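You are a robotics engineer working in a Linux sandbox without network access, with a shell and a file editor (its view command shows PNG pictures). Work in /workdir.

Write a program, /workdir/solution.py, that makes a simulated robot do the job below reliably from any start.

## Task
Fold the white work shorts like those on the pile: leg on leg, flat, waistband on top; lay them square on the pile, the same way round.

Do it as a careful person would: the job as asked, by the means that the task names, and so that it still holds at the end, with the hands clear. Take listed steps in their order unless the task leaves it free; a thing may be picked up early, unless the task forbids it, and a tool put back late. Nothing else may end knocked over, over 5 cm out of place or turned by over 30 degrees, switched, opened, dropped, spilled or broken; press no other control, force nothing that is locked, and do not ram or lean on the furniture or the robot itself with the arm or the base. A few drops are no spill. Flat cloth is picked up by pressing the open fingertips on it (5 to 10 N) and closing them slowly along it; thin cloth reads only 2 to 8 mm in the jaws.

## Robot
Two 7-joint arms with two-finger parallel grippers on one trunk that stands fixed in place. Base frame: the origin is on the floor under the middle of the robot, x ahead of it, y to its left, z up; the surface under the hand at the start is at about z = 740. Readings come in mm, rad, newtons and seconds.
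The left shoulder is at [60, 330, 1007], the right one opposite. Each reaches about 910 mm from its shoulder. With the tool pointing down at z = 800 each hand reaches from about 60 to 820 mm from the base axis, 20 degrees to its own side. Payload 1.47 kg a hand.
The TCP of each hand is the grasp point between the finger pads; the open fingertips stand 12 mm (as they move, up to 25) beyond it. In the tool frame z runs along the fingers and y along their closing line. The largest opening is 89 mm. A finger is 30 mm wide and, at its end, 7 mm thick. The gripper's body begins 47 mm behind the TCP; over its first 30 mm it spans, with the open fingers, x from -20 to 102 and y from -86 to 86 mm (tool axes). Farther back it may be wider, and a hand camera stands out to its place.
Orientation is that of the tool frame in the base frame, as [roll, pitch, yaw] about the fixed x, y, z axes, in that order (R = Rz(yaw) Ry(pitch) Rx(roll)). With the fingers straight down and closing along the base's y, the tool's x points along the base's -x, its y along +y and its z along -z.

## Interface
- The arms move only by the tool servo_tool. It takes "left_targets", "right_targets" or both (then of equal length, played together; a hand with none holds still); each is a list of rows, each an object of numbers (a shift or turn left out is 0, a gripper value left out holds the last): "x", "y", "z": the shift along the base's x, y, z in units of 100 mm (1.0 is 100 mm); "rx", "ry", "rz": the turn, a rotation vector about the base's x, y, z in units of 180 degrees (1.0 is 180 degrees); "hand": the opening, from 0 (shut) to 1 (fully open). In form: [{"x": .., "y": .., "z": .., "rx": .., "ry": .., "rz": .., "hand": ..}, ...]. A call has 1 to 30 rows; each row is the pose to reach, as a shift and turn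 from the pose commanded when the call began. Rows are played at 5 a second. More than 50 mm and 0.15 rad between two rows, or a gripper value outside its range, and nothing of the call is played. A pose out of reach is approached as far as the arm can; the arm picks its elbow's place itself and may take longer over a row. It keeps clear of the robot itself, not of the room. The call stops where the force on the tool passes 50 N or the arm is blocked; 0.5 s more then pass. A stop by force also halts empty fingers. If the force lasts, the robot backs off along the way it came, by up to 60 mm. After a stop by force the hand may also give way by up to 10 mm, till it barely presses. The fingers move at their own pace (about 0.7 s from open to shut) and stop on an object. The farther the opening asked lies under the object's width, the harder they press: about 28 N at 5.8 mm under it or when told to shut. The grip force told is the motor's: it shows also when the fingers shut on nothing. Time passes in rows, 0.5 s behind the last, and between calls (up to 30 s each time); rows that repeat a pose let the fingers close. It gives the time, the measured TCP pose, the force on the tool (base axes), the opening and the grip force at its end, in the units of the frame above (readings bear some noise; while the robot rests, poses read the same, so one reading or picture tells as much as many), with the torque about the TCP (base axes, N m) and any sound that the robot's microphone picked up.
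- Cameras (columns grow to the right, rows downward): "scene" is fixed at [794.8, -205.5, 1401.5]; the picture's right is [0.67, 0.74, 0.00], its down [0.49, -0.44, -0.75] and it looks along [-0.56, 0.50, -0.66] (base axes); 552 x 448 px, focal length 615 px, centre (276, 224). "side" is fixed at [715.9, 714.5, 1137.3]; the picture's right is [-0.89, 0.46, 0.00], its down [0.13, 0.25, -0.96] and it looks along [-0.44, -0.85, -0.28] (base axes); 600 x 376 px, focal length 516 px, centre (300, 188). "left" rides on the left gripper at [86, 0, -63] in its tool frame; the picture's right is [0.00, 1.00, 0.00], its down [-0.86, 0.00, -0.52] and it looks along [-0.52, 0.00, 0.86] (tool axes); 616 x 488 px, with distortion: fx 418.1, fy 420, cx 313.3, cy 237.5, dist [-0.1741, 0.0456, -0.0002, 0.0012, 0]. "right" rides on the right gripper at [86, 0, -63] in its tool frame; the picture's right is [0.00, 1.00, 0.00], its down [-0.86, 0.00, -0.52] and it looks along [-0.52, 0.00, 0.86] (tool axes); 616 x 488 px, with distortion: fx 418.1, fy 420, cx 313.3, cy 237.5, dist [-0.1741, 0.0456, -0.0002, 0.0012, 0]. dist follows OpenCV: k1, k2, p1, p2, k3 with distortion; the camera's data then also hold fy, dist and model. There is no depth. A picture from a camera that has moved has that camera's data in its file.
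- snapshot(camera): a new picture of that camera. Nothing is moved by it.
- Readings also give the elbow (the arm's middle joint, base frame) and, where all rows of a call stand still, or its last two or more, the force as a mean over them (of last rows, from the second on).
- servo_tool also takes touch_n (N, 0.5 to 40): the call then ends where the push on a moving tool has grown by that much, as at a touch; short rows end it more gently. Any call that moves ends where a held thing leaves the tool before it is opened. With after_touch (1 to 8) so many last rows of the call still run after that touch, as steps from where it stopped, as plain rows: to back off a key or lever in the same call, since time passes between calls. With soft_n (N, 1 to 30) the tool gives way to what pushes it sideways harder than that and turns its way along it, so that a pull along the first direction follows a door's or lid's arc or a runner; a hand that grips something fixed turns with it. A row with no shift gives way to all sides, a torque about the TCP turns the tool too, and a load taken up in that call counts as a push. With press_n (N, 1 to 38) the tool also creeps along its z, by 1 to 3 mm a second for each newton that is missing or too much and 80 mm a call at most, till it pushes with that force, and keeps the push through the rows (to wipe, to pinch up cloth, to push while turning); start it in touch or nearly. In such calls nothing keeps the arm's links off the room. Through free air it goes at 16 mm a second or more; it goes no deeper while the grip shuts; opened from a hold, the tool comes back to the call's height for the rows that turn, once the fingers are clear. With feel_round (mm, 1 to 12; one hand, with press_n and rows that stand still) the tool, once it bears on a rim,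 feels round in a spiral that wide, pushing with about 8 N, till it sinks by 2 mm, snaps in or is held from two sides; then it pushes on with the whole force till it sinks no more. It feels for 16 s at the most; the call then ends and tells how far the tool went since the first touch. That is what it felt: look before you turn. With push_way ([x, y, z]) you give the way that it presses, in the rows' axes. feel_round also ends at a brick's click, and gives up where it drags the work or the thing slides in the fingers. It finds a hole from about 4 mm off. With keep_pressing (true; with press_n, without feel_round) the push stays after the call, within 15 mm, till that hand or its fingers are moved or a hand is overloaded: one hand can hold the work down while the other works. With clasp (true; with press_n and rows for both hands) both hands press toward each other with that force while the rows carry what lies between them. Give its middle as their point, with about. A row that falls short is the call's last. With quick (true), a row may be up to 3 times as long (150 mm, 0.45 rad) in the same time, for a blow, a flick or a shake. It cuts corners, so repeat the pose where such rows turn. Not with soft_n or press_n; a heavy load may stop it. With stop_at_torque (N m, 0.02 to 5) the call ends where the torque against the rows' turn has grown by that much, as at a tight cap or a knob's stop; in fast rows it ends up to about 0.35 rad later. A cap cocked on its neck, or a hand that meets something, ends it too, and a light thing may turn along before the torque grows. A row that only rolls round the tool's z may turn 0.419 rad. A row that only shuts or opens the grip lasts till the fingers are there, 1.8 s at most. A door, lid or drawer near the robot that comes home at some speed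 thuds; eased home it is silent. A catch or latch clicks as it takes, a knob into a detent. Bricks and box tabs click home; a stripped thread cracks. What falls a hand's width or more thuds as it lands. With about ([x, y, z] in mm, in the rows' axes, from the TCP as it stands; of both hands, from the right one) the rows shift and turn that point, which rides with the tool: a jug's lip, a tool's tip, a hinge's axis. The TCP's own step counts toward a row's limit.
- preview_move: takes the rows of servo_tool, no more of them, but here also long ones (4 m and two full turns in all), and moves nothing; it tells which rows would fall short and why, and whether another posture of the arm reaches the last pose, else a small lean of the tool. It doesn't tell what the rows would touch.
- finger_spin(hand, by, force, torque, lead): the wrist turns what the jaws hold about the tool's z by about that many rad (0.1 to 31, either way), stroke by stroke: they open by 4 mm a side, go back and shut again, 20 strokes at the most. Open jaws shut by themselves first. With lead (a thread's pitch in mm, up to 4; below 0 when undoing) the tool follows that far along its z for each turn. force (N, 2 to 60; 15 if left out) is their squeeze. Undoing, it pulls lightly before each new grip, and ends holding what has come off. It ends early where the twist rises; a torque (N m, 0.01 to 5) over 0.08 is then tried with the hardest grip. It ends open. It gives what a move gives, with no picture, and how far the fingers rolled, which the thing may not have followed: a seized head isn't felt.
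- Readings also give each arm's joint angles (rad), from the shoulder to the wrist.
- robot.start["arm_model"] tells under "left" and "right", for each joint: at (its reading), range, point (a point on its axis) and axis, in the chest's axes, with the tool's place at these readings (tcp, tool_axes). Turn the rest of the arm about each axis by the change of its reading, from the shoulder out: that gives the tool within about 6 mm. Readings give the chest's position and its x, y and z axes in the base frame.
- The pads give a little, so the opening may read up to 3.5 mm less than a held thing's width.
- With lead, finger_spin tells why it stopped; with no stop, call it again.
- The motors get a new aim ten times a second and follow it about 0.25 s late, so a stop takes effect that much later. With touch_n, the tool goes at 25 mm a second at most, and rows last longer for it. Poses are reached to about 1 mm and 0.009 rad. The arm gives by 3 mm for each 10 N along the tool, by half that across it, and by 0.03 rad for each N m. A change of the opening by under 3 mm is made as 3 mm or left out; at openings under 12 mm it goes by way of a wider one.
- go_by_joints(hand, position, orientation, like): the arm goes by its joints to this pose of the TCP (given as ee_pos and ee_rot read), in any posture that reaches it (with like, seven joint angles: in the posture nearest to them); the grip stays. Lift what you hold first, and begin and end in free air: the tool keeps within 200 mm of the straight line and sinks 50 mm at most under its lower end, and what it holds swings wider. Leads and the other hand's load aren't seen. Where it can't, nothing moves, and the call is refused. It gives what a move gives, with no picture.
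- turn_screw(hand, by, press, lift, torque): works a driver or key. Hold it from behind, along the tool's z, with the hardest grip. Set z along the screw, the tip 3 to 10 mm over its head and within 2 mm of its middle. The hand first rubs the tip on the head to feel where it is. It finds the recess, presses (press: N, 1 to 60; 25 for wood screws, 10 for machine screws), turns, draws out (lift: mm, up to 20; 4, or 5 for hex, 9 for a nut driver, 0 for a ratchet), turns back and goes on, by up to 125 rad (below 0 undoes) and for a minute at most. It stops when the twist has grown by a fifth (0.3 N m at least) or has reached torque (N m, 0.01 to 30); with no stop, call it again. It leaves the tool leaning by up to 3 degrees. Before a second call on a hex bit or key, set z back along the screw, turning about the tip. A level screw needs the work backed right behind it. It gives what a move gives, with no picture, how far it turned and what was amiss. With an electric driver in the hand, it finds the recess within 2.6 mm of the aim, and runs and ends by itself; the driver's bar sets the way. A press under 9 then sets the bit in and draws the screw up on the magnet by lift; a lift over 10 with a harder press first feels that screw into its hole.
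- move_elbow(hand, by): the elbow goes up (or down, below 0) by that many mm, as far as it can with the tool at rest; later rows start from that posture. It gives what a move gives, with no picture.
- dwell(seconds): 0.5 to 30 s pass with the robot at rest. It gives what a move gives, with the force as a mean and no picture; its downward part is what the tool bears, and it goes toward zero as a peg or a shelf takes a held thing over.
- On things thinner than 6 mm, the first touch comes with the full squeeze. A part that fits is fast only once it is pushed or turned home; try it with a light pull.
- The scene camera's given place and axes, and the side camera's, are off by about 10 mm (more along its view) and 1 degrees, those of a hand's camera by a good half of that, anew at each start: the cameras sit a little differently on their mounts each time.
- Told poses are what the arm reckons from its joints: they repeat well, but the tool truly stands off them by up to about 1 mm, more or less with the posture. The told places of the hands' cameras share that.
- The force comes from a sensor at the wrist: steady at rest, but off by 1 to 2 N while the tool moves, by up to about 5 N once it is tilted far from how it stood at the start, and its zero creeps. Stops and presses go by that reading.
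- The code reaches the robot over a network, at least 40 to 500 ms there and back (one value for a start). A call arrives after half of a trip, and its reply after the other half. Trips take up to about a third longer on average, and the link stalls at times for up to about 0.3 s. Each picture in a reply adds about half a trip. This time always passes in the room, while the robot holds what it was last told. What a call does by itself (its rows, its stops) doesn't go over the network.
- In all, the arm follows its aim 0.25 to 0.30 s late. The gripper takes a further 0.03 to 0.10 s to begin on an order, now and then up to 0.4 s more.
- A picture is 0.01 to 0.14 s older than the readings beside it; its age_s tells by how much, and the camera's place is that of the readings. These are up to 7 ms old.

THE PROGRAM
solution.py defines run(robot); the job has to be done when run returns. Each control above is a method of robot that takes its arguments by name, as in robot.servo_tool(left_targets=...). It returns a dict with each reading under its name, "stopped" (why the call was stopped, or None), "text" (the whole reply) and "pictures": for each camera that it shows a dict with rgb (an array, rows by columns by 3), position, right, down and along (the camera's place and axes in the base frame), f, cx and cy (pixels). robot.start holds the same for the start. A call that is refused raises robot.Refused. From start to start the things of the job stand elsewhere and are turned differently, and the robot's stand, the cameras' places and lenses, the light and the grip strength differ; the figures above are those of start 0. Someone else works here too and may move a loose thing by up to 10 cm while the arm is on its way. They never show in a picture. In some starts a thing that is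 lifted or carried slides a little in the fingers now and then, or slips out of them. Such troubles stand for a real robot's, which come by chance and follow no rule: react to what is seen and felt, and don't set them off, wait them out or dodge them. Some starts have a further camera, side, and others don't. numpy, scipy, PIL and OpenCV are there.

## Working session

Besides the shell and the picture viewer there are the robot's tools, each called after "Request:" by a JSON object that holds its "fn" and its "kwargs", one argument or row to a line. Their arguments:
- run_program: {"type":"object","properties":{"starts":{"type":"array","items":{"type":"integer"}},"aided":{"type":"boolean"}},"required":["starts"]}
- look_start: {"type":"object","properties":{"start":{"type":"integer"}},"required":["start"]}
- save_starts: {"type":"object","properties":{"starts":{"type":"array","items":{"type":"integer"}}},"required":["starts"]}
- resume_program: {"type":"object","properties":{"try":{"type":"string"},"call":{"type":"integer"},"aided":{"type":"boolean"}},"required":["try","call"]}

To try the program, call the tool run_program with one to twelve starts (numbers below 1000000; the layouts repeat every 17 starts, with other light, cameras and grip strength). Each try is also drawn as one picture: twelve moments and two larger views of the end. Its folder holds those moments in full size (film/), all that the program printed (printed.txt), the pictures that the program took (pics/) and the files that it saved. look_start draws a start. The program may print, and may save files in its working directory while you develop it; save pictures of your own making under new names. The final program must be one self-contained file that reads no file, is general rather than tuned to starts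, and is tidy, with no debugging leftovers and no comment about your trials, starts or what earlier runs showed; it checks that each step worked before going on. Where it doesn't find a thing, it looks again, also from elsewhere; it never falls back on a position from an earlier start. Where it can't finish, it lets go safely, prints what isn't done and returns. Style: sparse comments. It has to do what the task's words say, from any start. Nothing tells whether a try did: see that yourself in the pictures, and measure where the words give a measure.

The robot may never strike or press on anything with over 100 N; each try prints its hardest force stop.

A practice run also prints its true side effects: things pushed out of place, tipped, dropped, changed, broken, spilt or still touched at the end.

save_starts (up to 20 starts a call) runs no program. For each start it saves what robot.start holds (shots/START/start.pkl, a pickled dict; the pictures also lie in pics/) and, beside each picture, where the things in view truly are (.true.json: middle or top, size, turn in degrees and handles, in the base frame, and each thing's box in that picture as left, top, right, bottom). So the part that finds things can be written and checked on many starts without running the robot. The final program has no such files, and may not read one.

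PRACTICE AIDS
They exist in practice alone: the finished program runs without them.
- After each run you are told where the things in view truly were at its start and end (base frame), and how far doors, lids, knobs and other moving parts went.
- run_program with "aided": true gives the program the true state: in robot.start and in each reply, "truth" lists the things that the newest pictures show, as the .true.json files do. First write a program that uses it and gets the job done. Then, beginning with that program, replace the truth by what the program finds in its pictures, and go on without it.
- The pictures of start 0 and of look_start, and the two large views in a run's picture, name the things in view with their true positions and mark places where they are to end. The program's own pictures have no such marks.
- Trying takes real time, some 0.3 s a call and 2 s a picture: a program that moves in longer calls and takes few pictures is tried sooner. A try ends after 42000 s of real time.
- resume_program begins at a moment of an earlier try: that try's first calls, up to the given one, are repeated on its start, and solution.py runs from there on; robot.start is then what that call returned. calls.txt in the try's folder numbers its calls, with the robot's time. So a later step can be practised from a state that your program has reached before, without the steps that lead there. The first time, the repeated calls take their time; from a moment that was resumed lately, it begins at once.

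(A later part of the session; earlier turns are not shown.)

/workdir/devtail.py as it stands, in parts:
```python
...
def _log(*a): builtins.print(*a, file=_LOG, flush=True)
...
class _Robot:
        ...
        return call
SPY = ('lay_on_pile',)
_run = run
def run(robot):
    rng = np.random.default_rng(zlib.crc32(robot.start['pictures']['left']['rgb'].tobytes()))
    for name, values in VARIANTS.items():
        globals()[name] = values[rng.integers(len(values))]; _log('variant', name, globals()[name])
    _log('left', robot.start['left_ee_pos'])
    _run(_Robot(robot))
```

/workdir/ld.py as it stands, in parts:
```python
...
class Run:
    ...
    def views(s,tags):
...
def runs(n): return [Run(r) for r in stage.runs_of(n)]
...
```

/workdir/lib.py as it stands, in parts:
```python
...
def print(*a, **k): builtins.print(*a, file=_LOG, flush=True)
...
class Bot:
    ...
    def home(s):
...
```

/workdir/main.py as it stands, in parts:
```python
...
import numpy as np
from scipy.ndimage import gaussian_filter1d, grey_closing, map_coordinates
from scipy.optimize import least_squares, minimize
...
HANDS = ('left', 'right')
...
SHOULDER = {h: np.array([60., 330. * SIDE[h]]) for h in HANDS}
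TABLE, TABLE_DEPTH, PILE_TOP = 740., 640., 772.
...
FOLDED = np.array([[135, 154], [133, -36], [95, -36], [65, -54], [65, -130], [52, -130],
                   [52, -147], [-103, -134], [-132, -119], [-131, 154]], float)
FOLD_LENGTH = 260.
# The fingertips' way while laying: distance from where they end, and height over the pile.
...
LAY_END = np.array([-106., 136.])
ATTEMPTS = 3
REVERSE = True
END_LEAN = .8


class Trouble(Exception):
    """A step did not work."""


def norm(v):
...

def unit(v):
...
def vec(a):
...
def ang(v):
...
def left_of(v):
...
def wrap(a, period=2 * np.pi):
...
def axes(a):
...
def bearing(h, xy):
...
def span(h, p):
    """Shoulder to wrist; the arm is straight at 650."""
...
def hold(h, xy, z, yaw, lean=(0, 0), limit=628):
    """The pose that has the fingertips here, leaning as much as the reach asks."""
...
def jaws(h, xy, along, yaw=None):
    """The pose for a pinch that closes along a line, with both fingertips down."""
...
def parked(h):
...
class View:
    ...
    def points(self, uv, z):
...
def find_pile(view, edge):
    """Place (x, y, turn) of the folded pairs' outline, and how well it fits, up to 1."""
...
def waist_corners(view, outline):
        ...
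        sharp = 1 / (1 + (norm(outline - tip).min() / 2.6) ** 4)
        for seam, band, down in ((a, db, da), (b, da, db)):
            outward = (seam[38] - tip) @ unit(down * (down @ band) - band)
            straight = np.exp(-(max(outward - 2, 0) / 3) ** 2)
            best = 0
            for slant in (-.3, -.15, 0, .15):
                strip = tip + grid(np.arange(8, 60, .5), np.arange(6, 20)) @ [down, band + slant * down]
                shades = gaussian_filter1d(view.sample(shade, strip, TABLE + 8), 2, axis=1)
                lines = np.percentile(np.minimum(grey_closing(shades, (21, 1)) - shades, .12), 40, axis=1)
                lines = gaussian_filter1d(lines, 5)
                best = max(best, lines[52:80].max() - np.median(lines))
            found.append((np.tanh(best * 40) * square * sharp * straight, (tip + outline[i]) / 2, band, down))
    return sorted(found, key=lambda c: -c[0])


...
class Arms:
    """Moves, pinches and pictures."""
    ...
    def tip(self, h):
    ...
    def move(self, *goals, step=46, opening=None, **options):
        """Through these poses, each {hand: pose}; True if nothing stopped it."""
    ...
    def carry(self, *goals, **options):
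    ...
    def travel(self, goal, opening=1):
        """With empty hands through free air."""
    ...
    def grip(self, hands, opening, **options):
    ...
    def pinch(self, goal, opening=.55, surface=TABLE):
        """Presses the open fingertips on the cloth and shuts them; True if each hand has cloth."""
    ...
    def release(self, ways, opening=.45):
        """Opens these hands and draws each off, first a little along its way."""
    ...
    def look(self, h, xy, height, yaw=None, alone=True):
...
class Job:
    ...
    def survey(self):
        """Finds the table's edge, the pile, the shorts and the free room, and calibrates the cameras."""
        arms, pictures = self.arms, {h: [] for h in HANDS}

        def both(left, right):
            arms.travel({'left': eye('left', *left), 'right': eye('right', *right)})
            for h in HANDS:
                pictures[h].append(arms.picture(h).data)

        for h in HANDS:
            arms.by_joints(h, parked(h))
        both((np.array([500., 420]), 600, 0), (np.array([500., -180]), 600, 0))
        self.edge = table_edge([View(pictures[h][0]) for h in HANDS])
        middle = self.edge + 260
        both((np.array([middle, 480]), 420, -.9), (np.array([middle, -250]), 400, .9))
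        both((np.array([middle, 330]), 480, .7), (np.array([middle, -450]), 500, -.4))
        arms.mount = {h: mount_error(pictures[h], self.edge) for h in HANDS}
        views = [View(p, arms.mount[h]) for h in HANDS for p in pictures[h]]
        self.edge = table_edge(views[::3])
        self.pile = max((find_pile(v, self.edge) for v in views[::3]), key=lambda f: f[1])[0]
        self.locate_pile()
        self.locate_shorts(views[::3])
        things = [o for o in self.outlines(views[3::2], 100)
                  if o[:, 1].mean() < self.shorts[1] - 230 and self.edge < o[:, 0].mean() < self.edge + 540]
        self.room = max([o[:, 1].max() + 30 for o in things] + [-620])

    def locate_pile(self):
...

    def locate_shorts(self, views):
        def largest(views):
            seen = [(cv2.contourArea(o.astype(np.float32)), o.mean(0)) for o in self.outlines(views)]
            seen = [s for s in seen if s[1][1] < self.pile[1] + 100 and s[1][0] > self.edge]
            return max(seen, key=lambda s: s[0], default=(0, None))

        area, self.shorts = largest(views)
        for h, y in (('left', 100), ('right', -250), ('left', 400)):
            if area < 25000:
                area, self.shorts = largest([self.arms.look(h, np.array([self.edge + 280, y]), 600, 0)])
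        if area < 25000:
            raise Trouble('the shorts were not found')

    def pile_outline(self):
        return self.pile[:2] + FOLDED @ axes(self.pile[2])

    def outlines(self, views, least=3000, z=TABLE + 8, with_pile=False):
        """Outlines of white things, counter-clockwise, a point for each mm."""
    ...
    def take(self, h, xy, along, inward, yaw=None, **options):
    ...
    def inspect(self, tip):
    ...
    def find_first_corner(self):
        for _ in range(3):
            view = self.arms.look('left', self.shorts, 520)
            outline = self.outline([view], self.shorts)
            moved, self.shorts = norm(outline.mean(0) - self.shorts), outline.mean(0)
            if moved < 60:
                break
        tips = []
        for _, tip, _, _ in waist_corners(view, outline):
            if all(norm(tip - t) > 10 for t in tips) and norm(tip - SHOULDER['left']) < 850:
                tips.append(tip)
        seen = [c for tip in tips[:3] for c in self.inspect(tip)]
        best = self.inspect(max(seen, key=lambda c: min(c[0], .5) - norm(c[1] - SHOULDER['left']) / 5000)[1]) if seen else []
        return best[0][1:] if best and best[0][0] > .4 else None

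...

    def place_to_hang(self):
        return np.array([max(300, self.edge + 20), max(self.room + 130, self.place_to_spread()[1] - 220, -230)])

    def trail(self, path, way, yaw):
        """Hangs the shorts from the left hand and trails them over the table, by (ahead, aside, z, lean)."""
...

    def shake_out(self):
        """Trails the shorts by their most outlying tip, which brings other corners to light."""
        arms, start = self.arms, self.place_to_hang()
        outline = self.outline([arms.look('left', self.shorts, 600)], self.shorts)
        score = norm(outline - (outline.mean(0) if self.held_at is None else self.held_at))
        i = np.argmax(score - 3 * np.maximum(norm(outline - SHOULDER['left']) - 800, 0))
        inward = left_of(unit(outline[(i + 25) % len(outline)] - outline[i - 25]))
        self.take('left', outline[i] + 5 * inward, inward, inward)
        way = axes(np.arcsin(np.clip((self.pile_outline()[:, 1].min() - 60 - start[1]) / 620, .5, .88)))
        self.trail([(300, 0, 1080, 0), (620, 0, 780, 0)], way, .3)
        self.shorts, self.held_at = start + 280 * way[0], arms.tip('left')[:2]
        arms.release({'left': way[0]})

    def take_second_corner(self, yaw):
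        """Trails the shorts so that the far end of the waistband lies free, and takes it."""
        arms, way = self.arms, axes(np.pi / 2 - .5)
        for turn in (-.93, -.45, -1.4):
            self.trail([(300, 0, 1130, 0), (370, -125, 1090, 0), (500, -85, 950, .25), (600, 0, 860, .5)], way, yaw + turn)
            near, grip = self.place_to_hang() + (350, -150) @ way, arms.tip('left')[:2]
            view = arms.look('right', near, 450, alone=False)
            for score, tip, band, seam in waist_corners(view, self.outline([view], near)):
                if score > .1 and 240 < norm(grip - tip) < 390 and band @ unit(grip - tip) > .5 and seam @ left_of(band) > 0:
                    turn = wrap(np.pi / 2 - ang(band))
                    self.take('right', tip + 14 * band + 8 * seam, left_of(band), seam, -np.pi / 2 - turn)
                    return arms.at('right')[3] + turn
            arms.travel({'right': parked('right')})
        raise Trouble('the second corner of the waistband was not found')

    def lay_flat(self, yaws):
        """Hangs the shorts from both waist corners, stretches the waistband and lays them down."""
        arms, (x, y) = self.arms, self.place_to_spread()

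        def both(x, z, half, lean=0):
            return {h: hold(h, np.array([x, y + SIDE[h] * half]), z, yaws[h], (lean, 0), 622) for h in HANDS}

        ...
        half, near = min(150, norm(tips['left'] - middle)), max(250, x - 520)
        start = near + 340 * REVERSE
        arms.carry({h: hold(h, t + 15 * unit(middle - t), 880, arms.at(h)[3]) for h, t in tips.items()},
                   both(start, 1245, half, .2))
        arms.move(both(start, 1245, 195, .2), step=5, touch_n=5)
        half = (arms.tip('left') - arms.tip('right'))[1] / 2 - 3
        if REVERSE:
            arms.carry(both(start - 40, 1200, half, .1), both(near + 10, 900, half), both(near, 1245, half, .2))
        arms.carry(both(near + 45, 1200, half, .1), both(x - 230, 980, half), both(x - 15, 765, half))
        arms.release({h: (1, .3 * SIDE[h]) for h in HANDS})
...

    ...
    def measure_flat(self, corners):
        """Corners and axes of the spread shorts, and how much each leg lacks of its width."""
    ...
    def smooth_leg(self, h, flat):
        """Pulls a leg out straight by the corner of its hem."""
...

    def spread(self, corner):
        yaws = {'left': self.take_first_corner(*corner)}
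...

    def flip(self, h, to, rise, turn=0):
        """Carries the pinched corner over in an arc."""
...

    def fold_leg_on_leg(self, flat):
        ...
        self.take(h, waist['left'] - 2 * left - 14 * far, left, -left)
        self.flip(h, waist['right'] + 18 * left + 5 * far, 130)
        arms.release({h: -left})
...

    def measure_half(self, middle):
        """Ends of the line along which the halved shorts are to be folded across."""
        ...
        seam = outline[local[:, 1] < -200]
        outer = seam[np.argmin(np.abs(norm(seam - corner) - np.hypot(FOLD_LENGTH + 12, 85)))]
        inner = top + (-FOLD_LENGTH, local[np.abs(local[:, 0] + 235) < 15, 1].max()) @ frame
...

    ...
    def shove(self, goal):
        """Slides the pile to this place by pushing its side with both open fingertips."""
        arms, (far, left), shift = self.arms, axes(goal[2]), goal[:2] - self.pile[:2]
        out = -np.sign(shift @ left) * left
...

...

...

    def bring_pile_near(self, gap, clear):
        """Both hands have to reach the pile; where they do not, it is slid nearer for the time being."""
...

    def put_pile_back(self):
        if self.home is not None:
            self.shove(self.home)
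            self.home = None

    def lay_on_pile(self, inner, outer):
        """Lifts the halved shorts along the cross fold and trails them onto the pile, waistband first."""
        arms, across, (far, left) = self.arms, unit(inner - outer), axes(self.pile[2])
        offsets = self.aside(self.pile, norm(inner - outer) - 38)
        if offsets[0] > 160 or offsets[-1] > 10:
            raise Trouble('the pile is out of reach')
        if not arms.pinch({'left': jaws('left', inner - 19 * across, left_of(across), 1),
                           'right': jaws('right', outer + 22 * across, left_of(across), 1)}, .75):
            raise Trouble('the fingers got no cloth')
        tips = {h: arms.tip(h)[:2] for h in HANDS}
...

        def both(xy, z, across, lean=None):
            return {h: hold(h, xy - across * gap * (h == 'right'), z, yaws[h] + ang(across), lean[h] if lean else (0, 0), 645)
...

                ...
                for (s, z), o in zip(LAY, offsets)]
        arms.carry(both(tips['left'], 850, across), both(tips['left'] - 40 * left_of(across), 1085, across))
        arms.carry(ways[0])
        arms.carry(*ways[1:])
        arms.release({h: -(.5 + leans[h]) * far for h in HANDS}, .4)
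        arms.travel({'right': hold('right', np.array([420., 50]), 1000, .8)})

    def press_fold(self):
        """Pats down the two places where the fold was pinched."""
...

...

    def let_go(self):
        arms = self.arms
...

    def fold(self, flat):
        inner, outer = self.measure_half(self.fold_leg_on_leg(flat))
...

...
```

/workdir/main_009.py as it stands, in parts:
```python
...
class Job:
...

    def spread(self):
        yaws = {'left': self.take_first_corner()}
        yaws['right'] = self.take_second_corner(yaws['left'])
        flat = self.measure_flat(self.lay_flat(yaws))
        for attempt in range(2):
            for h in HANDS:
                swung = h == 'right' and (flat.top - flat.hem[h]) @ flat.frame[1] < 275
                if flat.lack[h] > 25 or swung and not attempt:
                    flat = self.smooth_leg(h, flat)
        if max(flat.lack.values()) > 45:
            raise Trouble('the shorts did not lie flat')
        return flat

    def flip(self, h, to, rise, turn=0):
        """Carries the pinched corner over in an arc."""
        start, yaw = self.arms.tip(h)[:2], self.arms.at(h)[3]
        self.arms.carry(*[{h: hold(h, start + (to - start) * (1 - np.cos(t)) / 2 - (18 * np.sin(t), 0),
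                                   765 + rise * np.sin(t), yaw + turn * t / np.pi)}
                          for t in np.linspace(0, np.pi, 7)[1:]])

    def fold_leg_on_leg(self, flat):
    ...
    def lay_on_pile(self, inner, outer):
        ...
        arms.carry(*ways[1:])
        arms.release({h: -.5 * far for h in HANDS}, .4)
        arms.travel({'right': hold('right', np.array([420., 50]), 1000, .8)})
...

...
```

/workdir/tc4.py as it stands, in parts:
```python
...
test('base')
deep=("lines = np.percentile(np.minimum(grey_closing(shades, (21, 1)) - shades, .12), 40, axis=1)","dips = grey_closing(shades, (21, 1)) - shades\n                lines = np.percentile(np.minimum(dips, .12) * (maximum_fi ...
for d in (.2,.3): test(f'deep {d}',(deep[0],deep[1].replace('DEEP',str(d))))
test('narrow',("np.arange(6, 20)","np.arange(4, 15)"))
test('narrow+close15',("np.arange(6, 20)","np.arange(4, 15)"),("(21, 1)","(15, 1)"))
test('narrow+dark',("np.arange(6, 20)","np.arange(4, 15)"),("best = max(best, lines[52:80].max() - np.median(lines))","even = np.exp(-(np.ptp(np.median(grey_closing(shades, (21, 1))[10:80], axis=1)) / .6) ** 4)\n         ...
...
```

```bash
cd /workdir && cp main.py main_010.py && python - <<'E'
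s=open('main.py').read()
def cut(a,b,new):
    global s
    i=s.index(a); j=s.index(b,i) if b else len(s)
    s=s[:i]+new+s[j:]
def rep(a,b):
    global s
    assert s.count(a)==1,(s.count(a),a); s=s.replace(a,b)
rep("from scipy.ndimage import gaussian_filter1d, grey_closing, map_coordinates","from scipy.ndimage import gaussian_filter1d, grey_closing, map_coordinates, maximum_filter1d")
cut("FOLD_LENGTH = 260.","\n\nclass Trouble",'''FOLD_LENGTH = 254.
# The fingertips' way while laying (distance from where they end, height over the pile), and that end on the pile.
LAY = [(FOLD_LENGTH + 5, 290), (FOLD_LENGTH - 5, 245), (186, 191), (118, 132), (50, 67), (0, 20)]
LAY_END = np.array([-102., 134.])
ATTEMPTS = 3
''')
rep("""                lines = np.percentile(np.minimum(grey_closing(shades, (21, 1)) - shades, .12), 40, axis=1)
                lines = gaussian_filter1d(lines, 5)
""","""                dips = grey_closing(shades, (21, 1)) - shades
                dips = np.minimum(dips, .12) * (maximum_filter1d(dips, 21, axis=0) < .2)
                lines = gaussian_filter1d(np.percentile(dips, 40, axis=1), 5)
""")
cut("    def locate_shorts(self, views):","    def pile_outline",'''    def locate_shorts(self, views=()):
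        """True if the shorts lie on the table."""
        def largest(views):
            seen = [(cv2.contourArea(o.astype(np.float32)), o.mean(0)) for o in self.outlines(views)]
            seen = [s for s in seen if s[1][1] < self.pile[1] + 100 and s[1][0] > self.edge]
            return max(seen, key=lambda s: s[0], default=(0, None))

        area, self.shorts = largest(views)
        for h, y in (('left', 100), ('right', -250), ('left', 400)):
            if area < 25000:
                area, self.shorts = largest([self.arms.look(h, np.array([self.edge + 280, y]), 600, 0)])
        return area >= 25000

''')
rep("""        self.locate_shorts(views[::3])
""","""        if not self.locate_shorts(views[::3]):
            raise Trouble('the shorts were not found')
""")
cut("        best = self.inspect(max(seen","    def place_to_hang",'''        best = max(seen, key=lambda c: c[0], default=[0])
        again = self.inspect(best[1]) if best[0] > .22 else []
        return again[0][1:] if again and again[0][0] > .12 else None

    def take_first_corner(self, tip, band, seam):
        """Returns the yaw at which the held waistband runs off to the right."""
        facing, inward = bearing('left', tip), unit(band + seam)
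        for spot, ridge in ((tip + 9 * band + 9 * seam, band), (tip + 9 * inward, unit(band - seam))):
            turn = wrap(-np.pi / 2 - ang(ridge))
            off = wrap(np.pi / 2 - turn - facing)
            yaw = facing + (off if abs(off) < 2.1 else wrap(off, np.pi))
            if span('left', jaws('left', spot, left_of(ridge), yaw)) < 640:
                break
        self.take('left', spot, left_of(ridge), left_of(ridge) * np.sign(left_of(ridge) @ seam), yaw)
        return wrap(self.arms.at('left')[3] + turn)

''')
cut("    def shake_out(self):","    def take_second_corner",'''    def throw_down(self):
        arms, start = self.arms, self.place_to_hang()
        way = axes(np.arcsin(np.clip((self.pile_outline()[:, 1].min() - 60 - start[1]) / 620, .5, .88)))
        self.trail([(300, 0, 1080, 0), (620, 0, 780, 0)], way, .3)
        self.shorts, self.held_at = start + 330 * way[0], arms.tip('left')[:2]
        arms.release({'left': way[0]})

    def shake_out(self):
        """Trails the shorts by their most outlying tip, which brings other corners to light."""
        outline = self.outline([self.arms.look('left', self.shorts, 600)], self.shorts)
        score = norm(outline - (outline.mean(0) if self.held_at is None else self.held_at))
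        i = np.argmax(score - 3 * np.maximum(norm(outline - SHOULDER['left']) - 800, 0))
        inward = left_of(unit(outline[(i + 25) % len(outline)] - outline[i - 25]))
        self.take('left', outline[i] + 3 * inward, inward, inward)
        self.throw_down()

    def loosen(self):
        """Trails the shorts by their top layer, so that whatever is doubled falls open."""
        spot, surface = self.pile[:2] + (10, 0) @ axes(self.pile[2]), PILE_TOP
        if self.locate_shorts():
            outline = self.outline([self.arms.look('left', self.shorts, 600)], self.shorts)
            spots = (outline[::20] + np.multiply.outer((.2, .4, .6, 1), outline.mean(0) - outline[::20])).reshape(-1, 2)
            depth = np.array([cv2.pointPolygonTest(outline.astype(np.float32), tuple(s), True) for s in spots])
            spot, surface = spots[np.argmax(np.minimum(depth, 55) + norm(spots - outline.mean(0)) / 20)], TABLE
        across = left_of(vec(bearing('left', spot)))
        for opening in NIP:
            if self.arms.pinch({'left': jaws('left', spot, across)}, opening, surface):
                return self.throw_down()
            self.arms.release({'left': (0, 0)})
        raise Trouble('the fingers got no cloth')

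''')
rep("ATTEMPTS = 3\n","ATTEMPTS = 3\nNIP = (.25, .4, .6)\n")
rep("if score > .1 and 240","if score > .05 and 240")
cut("        start = near + 340 * REVERSE","        arms.carry(both(near + 45",'''        arms.carry({h: hold(h, t + 15 * unit(middle - t), 880, arms.at(h)[3]) for h, t in tips.items()},
                   both(near, 1245, half, .2))
        arms.move(both(near, 1245, 195, .2), step=5, touch_n=5)
        half = (arms.tip('left') - arms.tip('right'))[1] / 2 - 3
''')
cut("    def spread(self, corner):","    def flip(self",'''    def spread(self):
        corner = None
        for _ in range(6):
            corner = corner or self.find_first_corner()
            if not corner:
                self.shake_out()
                continue
            yaws = {'left': self.take_first_corner(*corner)}
            yaws['right'] = self.take_second_corner(yaws['left'])
            flat = self.measure_flat(self.lay_flat(yaws))
            for h in HANDS:
                swung = h == 'right' and (flat.top - flat.hem[h]) @ flat.frame[1] < 275
                if flat.lack[h] > 22 or swung:
                    flat = self.smooth_leg(h, flat)
            if max(flat.lack.values()) < 25:
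                return flat
            corner = flat.waist['left'], -flat.frame[1], -flat.frame[0]
        raise Trouble('the shorts did not lie flat')

''')
rep("waist['right'] + 18 * left + 5 * far, 130)","waist['right'] + 32 * left + 9 * far, 130)")
rep("np.hypot(FOLD_LENGTH + 12, 85)","np.hypot(FOLD_LENGTH + 8, 85)")
cut("        arms, (far, left), shift = self.arms, axes(goal[2])","    def bring_pile_near",'''        arms, way = self.arms, axes(goal[2]) @ (goal - self.pile)[:2]
        side, half, slant = (1, 158, 0) if way[1] < 0 else (-1, 147, -.1)
        contact, out = side * np.array([half * way[0] / way[1], half + 15]), side * axes(goal[2] + slant)[1]
        first, last = (p[:2] + contact @ axes(p[2]) for p in (self.pile, goal))
        start = jaws('left', first + 35 * out, left_of(out), ang(out))
        if side < 0:
            start[4:] = -.25 * out

        def at(xy, z):
            return {'left': np.r_[xy - 12 * start[4:], z, start[3:]]}

        arms.travel({'right': parked('right'), 'left': hold('left', start[:2], TABLE + 140, start[3], start[4:])})
        arms.move(at(first + 35 * out, TABLE + 80), at(first + 35 * out, TABLE + 35), step=30)
        arms.move(at(first + 35 * out, TABLE), step=5, touch_n=4)
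        z = arms.at('left')[2] + 4
        pushed = z < TABLE + 38 and arms.move(at(first + 30 * out, z), at(first, z), at(last, z), step=14)
        here = arms.tip('left')[:2]
        arms.move(at(here + 25 * out, z + 15), at(here + 30 * out, z + 130))
        if not pushed:
            raise Trouble('the pile could not be slid')
        self.pile = goal

''')
cut("    def put_pile_back(self):","    def lay_on_pile",'''    def put_pile_back(self):
        for _ in range(2):
            if self.home is None:
                return
            self.shove(self.home)
            place, fit = find_pile(self.arms.look('left', self.home[:2], 520, self.home[2]), self.edge)
            if fit > .7 and abs((place - self.home)[:2] @ axes(place[2])[1]) > 25:
                self.pile = place
            else:
                self.home = None
        if self.home is not None:
            raise Trouble('the pile is not back in its place')

''')
rep("arms, across, (far, left) = self.arms, unit(inner - outer), axes(self.pile[2])","arms, across, (far, left) = self.arms, unit(inner - outer), axes(self.pile[2] - .012)")
cut("        def both(xy, z, across, lean=None):","        arms.carry(both(tips['left'], 850",'''        def both(xy, z, across):
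            return {h: hold(h, xy - across * gap * (h == 'right'), z, yaws[h] + ang(across), limit=645) for h in HANDS}

        ways = [both(self.pile[:2] + (LAY_END + (s, -o)) @ (far, left), PILE_TOP + z, left) for (s, z), o in zip(LAY, offsets)]
''')
rep("arms.release({h: -(.5 + leans[h]) * far for h in HANDS}, .4)","arms.release({h: -.5 * far for h in HANDS}, .4)")
cut("    def press_fold(self):","    def let_go(self):",'''    def pat_down(self):
        """Flattens the cross fold and the corner of the waistband, where they were pinched."""
        arms, frame = self.arms, axes(self.pile[2])
        for spot in ((-108, -95), (-108, 10), (-108, 118), (105, -5)):
            p = jaws('left', self.pile[:2] + spot @ frame, frame[1])
            above = {'left': hold('left', p[:2], PILE_TOP + 90, p[3], p[4:])}
            arms.travel(above, .4)
            arms.move({'left': np.r_[p[:2], PILE_TOP + 75, p[3:]]})
            arms.move({'left': np.r_[p[:2], PILE_TOP + 24, p[3:]]}, step=5, touch_n=10)
            arms.move(above, step=30)

    def overhang(self):
        """How far the shorts stand out over the pile's far, left, near and right edges."""
        view = self.arms.look('left', self.pile[:2], 560, self.pile[2])
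        local = (self.outline([view], self.pile[:2], z=PILE_TOP + 18, with_pile=True) - self.pile[:2]) @ axes(self.pile[2]).T
        return np.r_[local.max(0) - FOLDED.max(0), FOLDED.min(0) - local.min(0)]

''')
cut("    def fold(self, flat):",None,'''    def fold(self):
        inner, outer = self.measure_half(self.fold_leg_on_leg(self.spread()))
        self.locate_pile()
        self.bring_pile_near(norm(inner - outer) - 38, inner[1] + 70)
        self.lay_on_pile(inner, outer)
        self.pat_down()
        if self.overhang().max() > 26:
            raise Trouble('the shorts do not lie square on the pile')


def tried(*steps):
    """Runs the steps in turn; returns what went wrong, if anything."""
    try:
        for step in steps:
            step()
    except Trouble as trouble:
        return str(trouble)


def run(robot):
    job = Job(robot)
    trouble = tried(job.survey) and tried(job.survey)
    if not trouble:
        for attempt in range(ATTEMPTS):
            trouble = tried(job.loosen, job.fold) if attempt else tried(job.fold)
            job.let_go()
            misplaced = tried(job.put_pile_back)
            if misplaced or not trouble:
                trouble = ', and '.join(filter(None, (trouble, misplaced)))
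                break
    job.let_go()
    if trouble:
        print(f'Not done: {trouble}.')
''')
open('main.py','w').write(s)
d=open('devtail.py').read()
d=d.replace("SPY = ('lay_on_pile',)","SPY = ()")
d=d.replace("    _run(_Robot(robot))","""    _run(_Robot(robot))
_PILE = {0:(506,550),1:(517,533),2:(509,604),3:(575,303),4:(447,506),5:(464,398),6:(435,399),7:(596,423),8:(508,662),9:(468,496),10:(517,493),11:(636,322),12:(482,509),13:(614,336),14:(580,460),15:(493,601),16:(535,704)}
_FAULT = [None]
def _inject(name, when):
    fn = getattr(Job, name)
    def g(self, *a, **k):
        r = fn(self, *a, **k)
        if name == 'survey': _FAULT[0] = INJECT.get(min(_PILE, key=lambda i: norm(self.pile[:2] + (3, 1) - _PILE[i]))); _log('variant FAULT', _FAULT[0])
        elif _FAULT[0] == when: _FAULT[0] = None; _log('= INJECTED', when); raise Trouble('injected')
        return r
    setattr(Job, name, g)
_inject('survey', 0); _inject('measure_half', 'half'); _inject('overhang', 'pile')
_carry = Arms.carry
def _dropping(self, *goals, **k):
    _carry(self, *goals, **k)
    if _STACK and (_FAULT[0], _STACK[-1]) in (('drop', 'lay_on_pile'), ('hang', 'lay_flat')):
        _FAULT[0] = None; _log('= INJECTED drop'); self.grip(['right'], .3); self.grip(['right'], 0)
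Arms.carry = _dropping
INJECT = {}""")
open('devtail.py','w').write(d)
E
cat > mk.sh <<'E'
#!/bin/bash
# mk.sh "{variants}" "{faults by layout}" : development build
cat main.py devtail.py > solution.py; echo "VARIANTS = ${1:-dict()}" >> solution.py; echo "INJECT = ${2:-dict()}" >> solution.py
E
python - <<'E'
from ld import *
for n in ('009','010'):
  for R in runs(n):
    vs=R.views('measure_half')
    if not vs: continue
    mid=vs[0].points([[308,200]],740)[0]-(110,0); outline=R.job.outline(vs,mid)
    top=outline[np.argmax(outline@(1,1.2))]; xs=top[0]-np.arange(40,240,20)
    slope=np.polyfit(xs,[outline[np.abs(outline[:,0]-x)<2,1].max(initial=-999) for x in xs],1); L=(outline-top)@axes(np.arctan(slope[0])).T
    w=lambda u:np.ptp(L[np.abs(L[:,0]+u)<2,1]).round()
    print(R.k,'len',(-L[:,0].min()).round(),'top',L[:,0].max().round(),'wid',np.ptp(L[:,1]).round(),'left',L[:,1].max().round(),[w(u) for u in (30,130,230,330,420)],round(slope[0],2))
E
```

```text
0 len 477.0 top 12.0 wid 313.0 left 4.0 [np.float64(191.0), np.float64(244.0), np.float64(277.0), np.float64(285.0), np.float64(273.0)] -0.04
1 len 464.0 top 18.0 wid 327.0 left 3.0 [np.float64(199.0), np.float64(258.0), np.float64(289.0), np.float64(299.0), np.float64(300.0)] 0.08
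2 len 486.0 top 3.0 wid 316.0 left 5.0 [np.float64(197.0), np.float64(236.0), np.float64(273.0), np.float64(291.0), np.float64(292.0)] 0.03
6 len 478.0 top 3.0 wid 335.0 left 8.0 [np.float64(198.0), np.float64(230.0), np.float64(259.0), np.float64(284.0), np.float64(295.0)] 0.07
7 len 479.0 top 13.0 wid 330.0 left 3.0 [np.float64(208.0), np.float64(251.0), np.float64(284.0), np.float64(293.0), np.float64(285.0)] -0.02
8 len 478.0 top 9.0 wid 319.0 left 2.0 [np.float64(196.0), np.float64(239.0), np.float64(273.0), np.float64(279.0), np.float64(274.0)] -0.01
13 len 486.0 top 5.0 wid 305.0 left 6.0 [np.float64(198.0), np.float64(239.0), np.float64(268.0), np.float64(274.0), np.float64(273.0)] 0.05
14 len 484.0 top 9.0 wid 308.0 left 4.0 [np.float64(198.0), np.float64(240.0), np.float64(270.0), np.float64(274.0), np.float64(272.0)] -0.04
16 len 478.0 top 10.0 wid 311.0 left 3.0 [np.float64(198.0), np.float64(237.0), np.float64(274.0), np.float64(286.0), np.float64(275.0)] -0.04
17 len 483.0 top 3.0 wid 311.0 left 5.0 [np.float64(209.0), np.float64(244.0), np.float64(278.0), np.float64(287.0), np.float64(272.0)] 0.01
18 len 474.0 top 7.0 wid 305.0 left 8.0 [np.float64(209.0), np.float64(246.0), np.float64(274.0), np.float64(287.0), np.float64(279.0)] 0.09
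19 len 481.0 top 4.0 wid 320.0 left 5.0 [np.float64(193.0), np.float64(239.0), np.float64(270.0), np.float64(278.0), np.float64(279.0)] -0.01
20 len 470.0 top 14.0 wid 308.0 left 2.0 [np.float64(201.0), np.float64(224.0), np.float64(257.0), np.float64(269.0), np.float64(273.0)] 0.01
21 len 466.0 top 20.0 wid 316.0 left 4.0 [np.float64(195.0), np.float64(251.0), np.float64(277.0), np.float64(278.0), np.float64(273.0)] -0.01
25 len 481.0 top 2.0 wid 317.0 left 5.0 [np.float64(197.0), np.float64(240.0), np.float64(267.0), np.float64(267.0), np.float64(278.0)] -0.01
26 len 488.0 top 1.0 wid 316.0 left 6.0 [np.float64(196.0), np.float64(239.0), np.float64(273.0), np.float64(290.0), np.float64(289.0)] 0.04
27 len 483.0 top 6.0 wid 314.0 left 5.0 [np.float64(198.0), np.float64(237.0), np.float64(270.0), np.float64(280.0), np.float64(272.0)] -0.06
32 len 480.0 top 2.0 wid 320.0 left 6.0 [np.float64(194.0), np.float64(232.0), np.float64(260.0), np.float64(265.0), np.float64(274.0)] -0.03
33 len 481.0 top 8.0 wid 318.0 left 3.0 [np.float64(195.0), np.float64(241.0), np.float64(275.0), np.float64(278.0), np.float64(272.0)] -0.03
```

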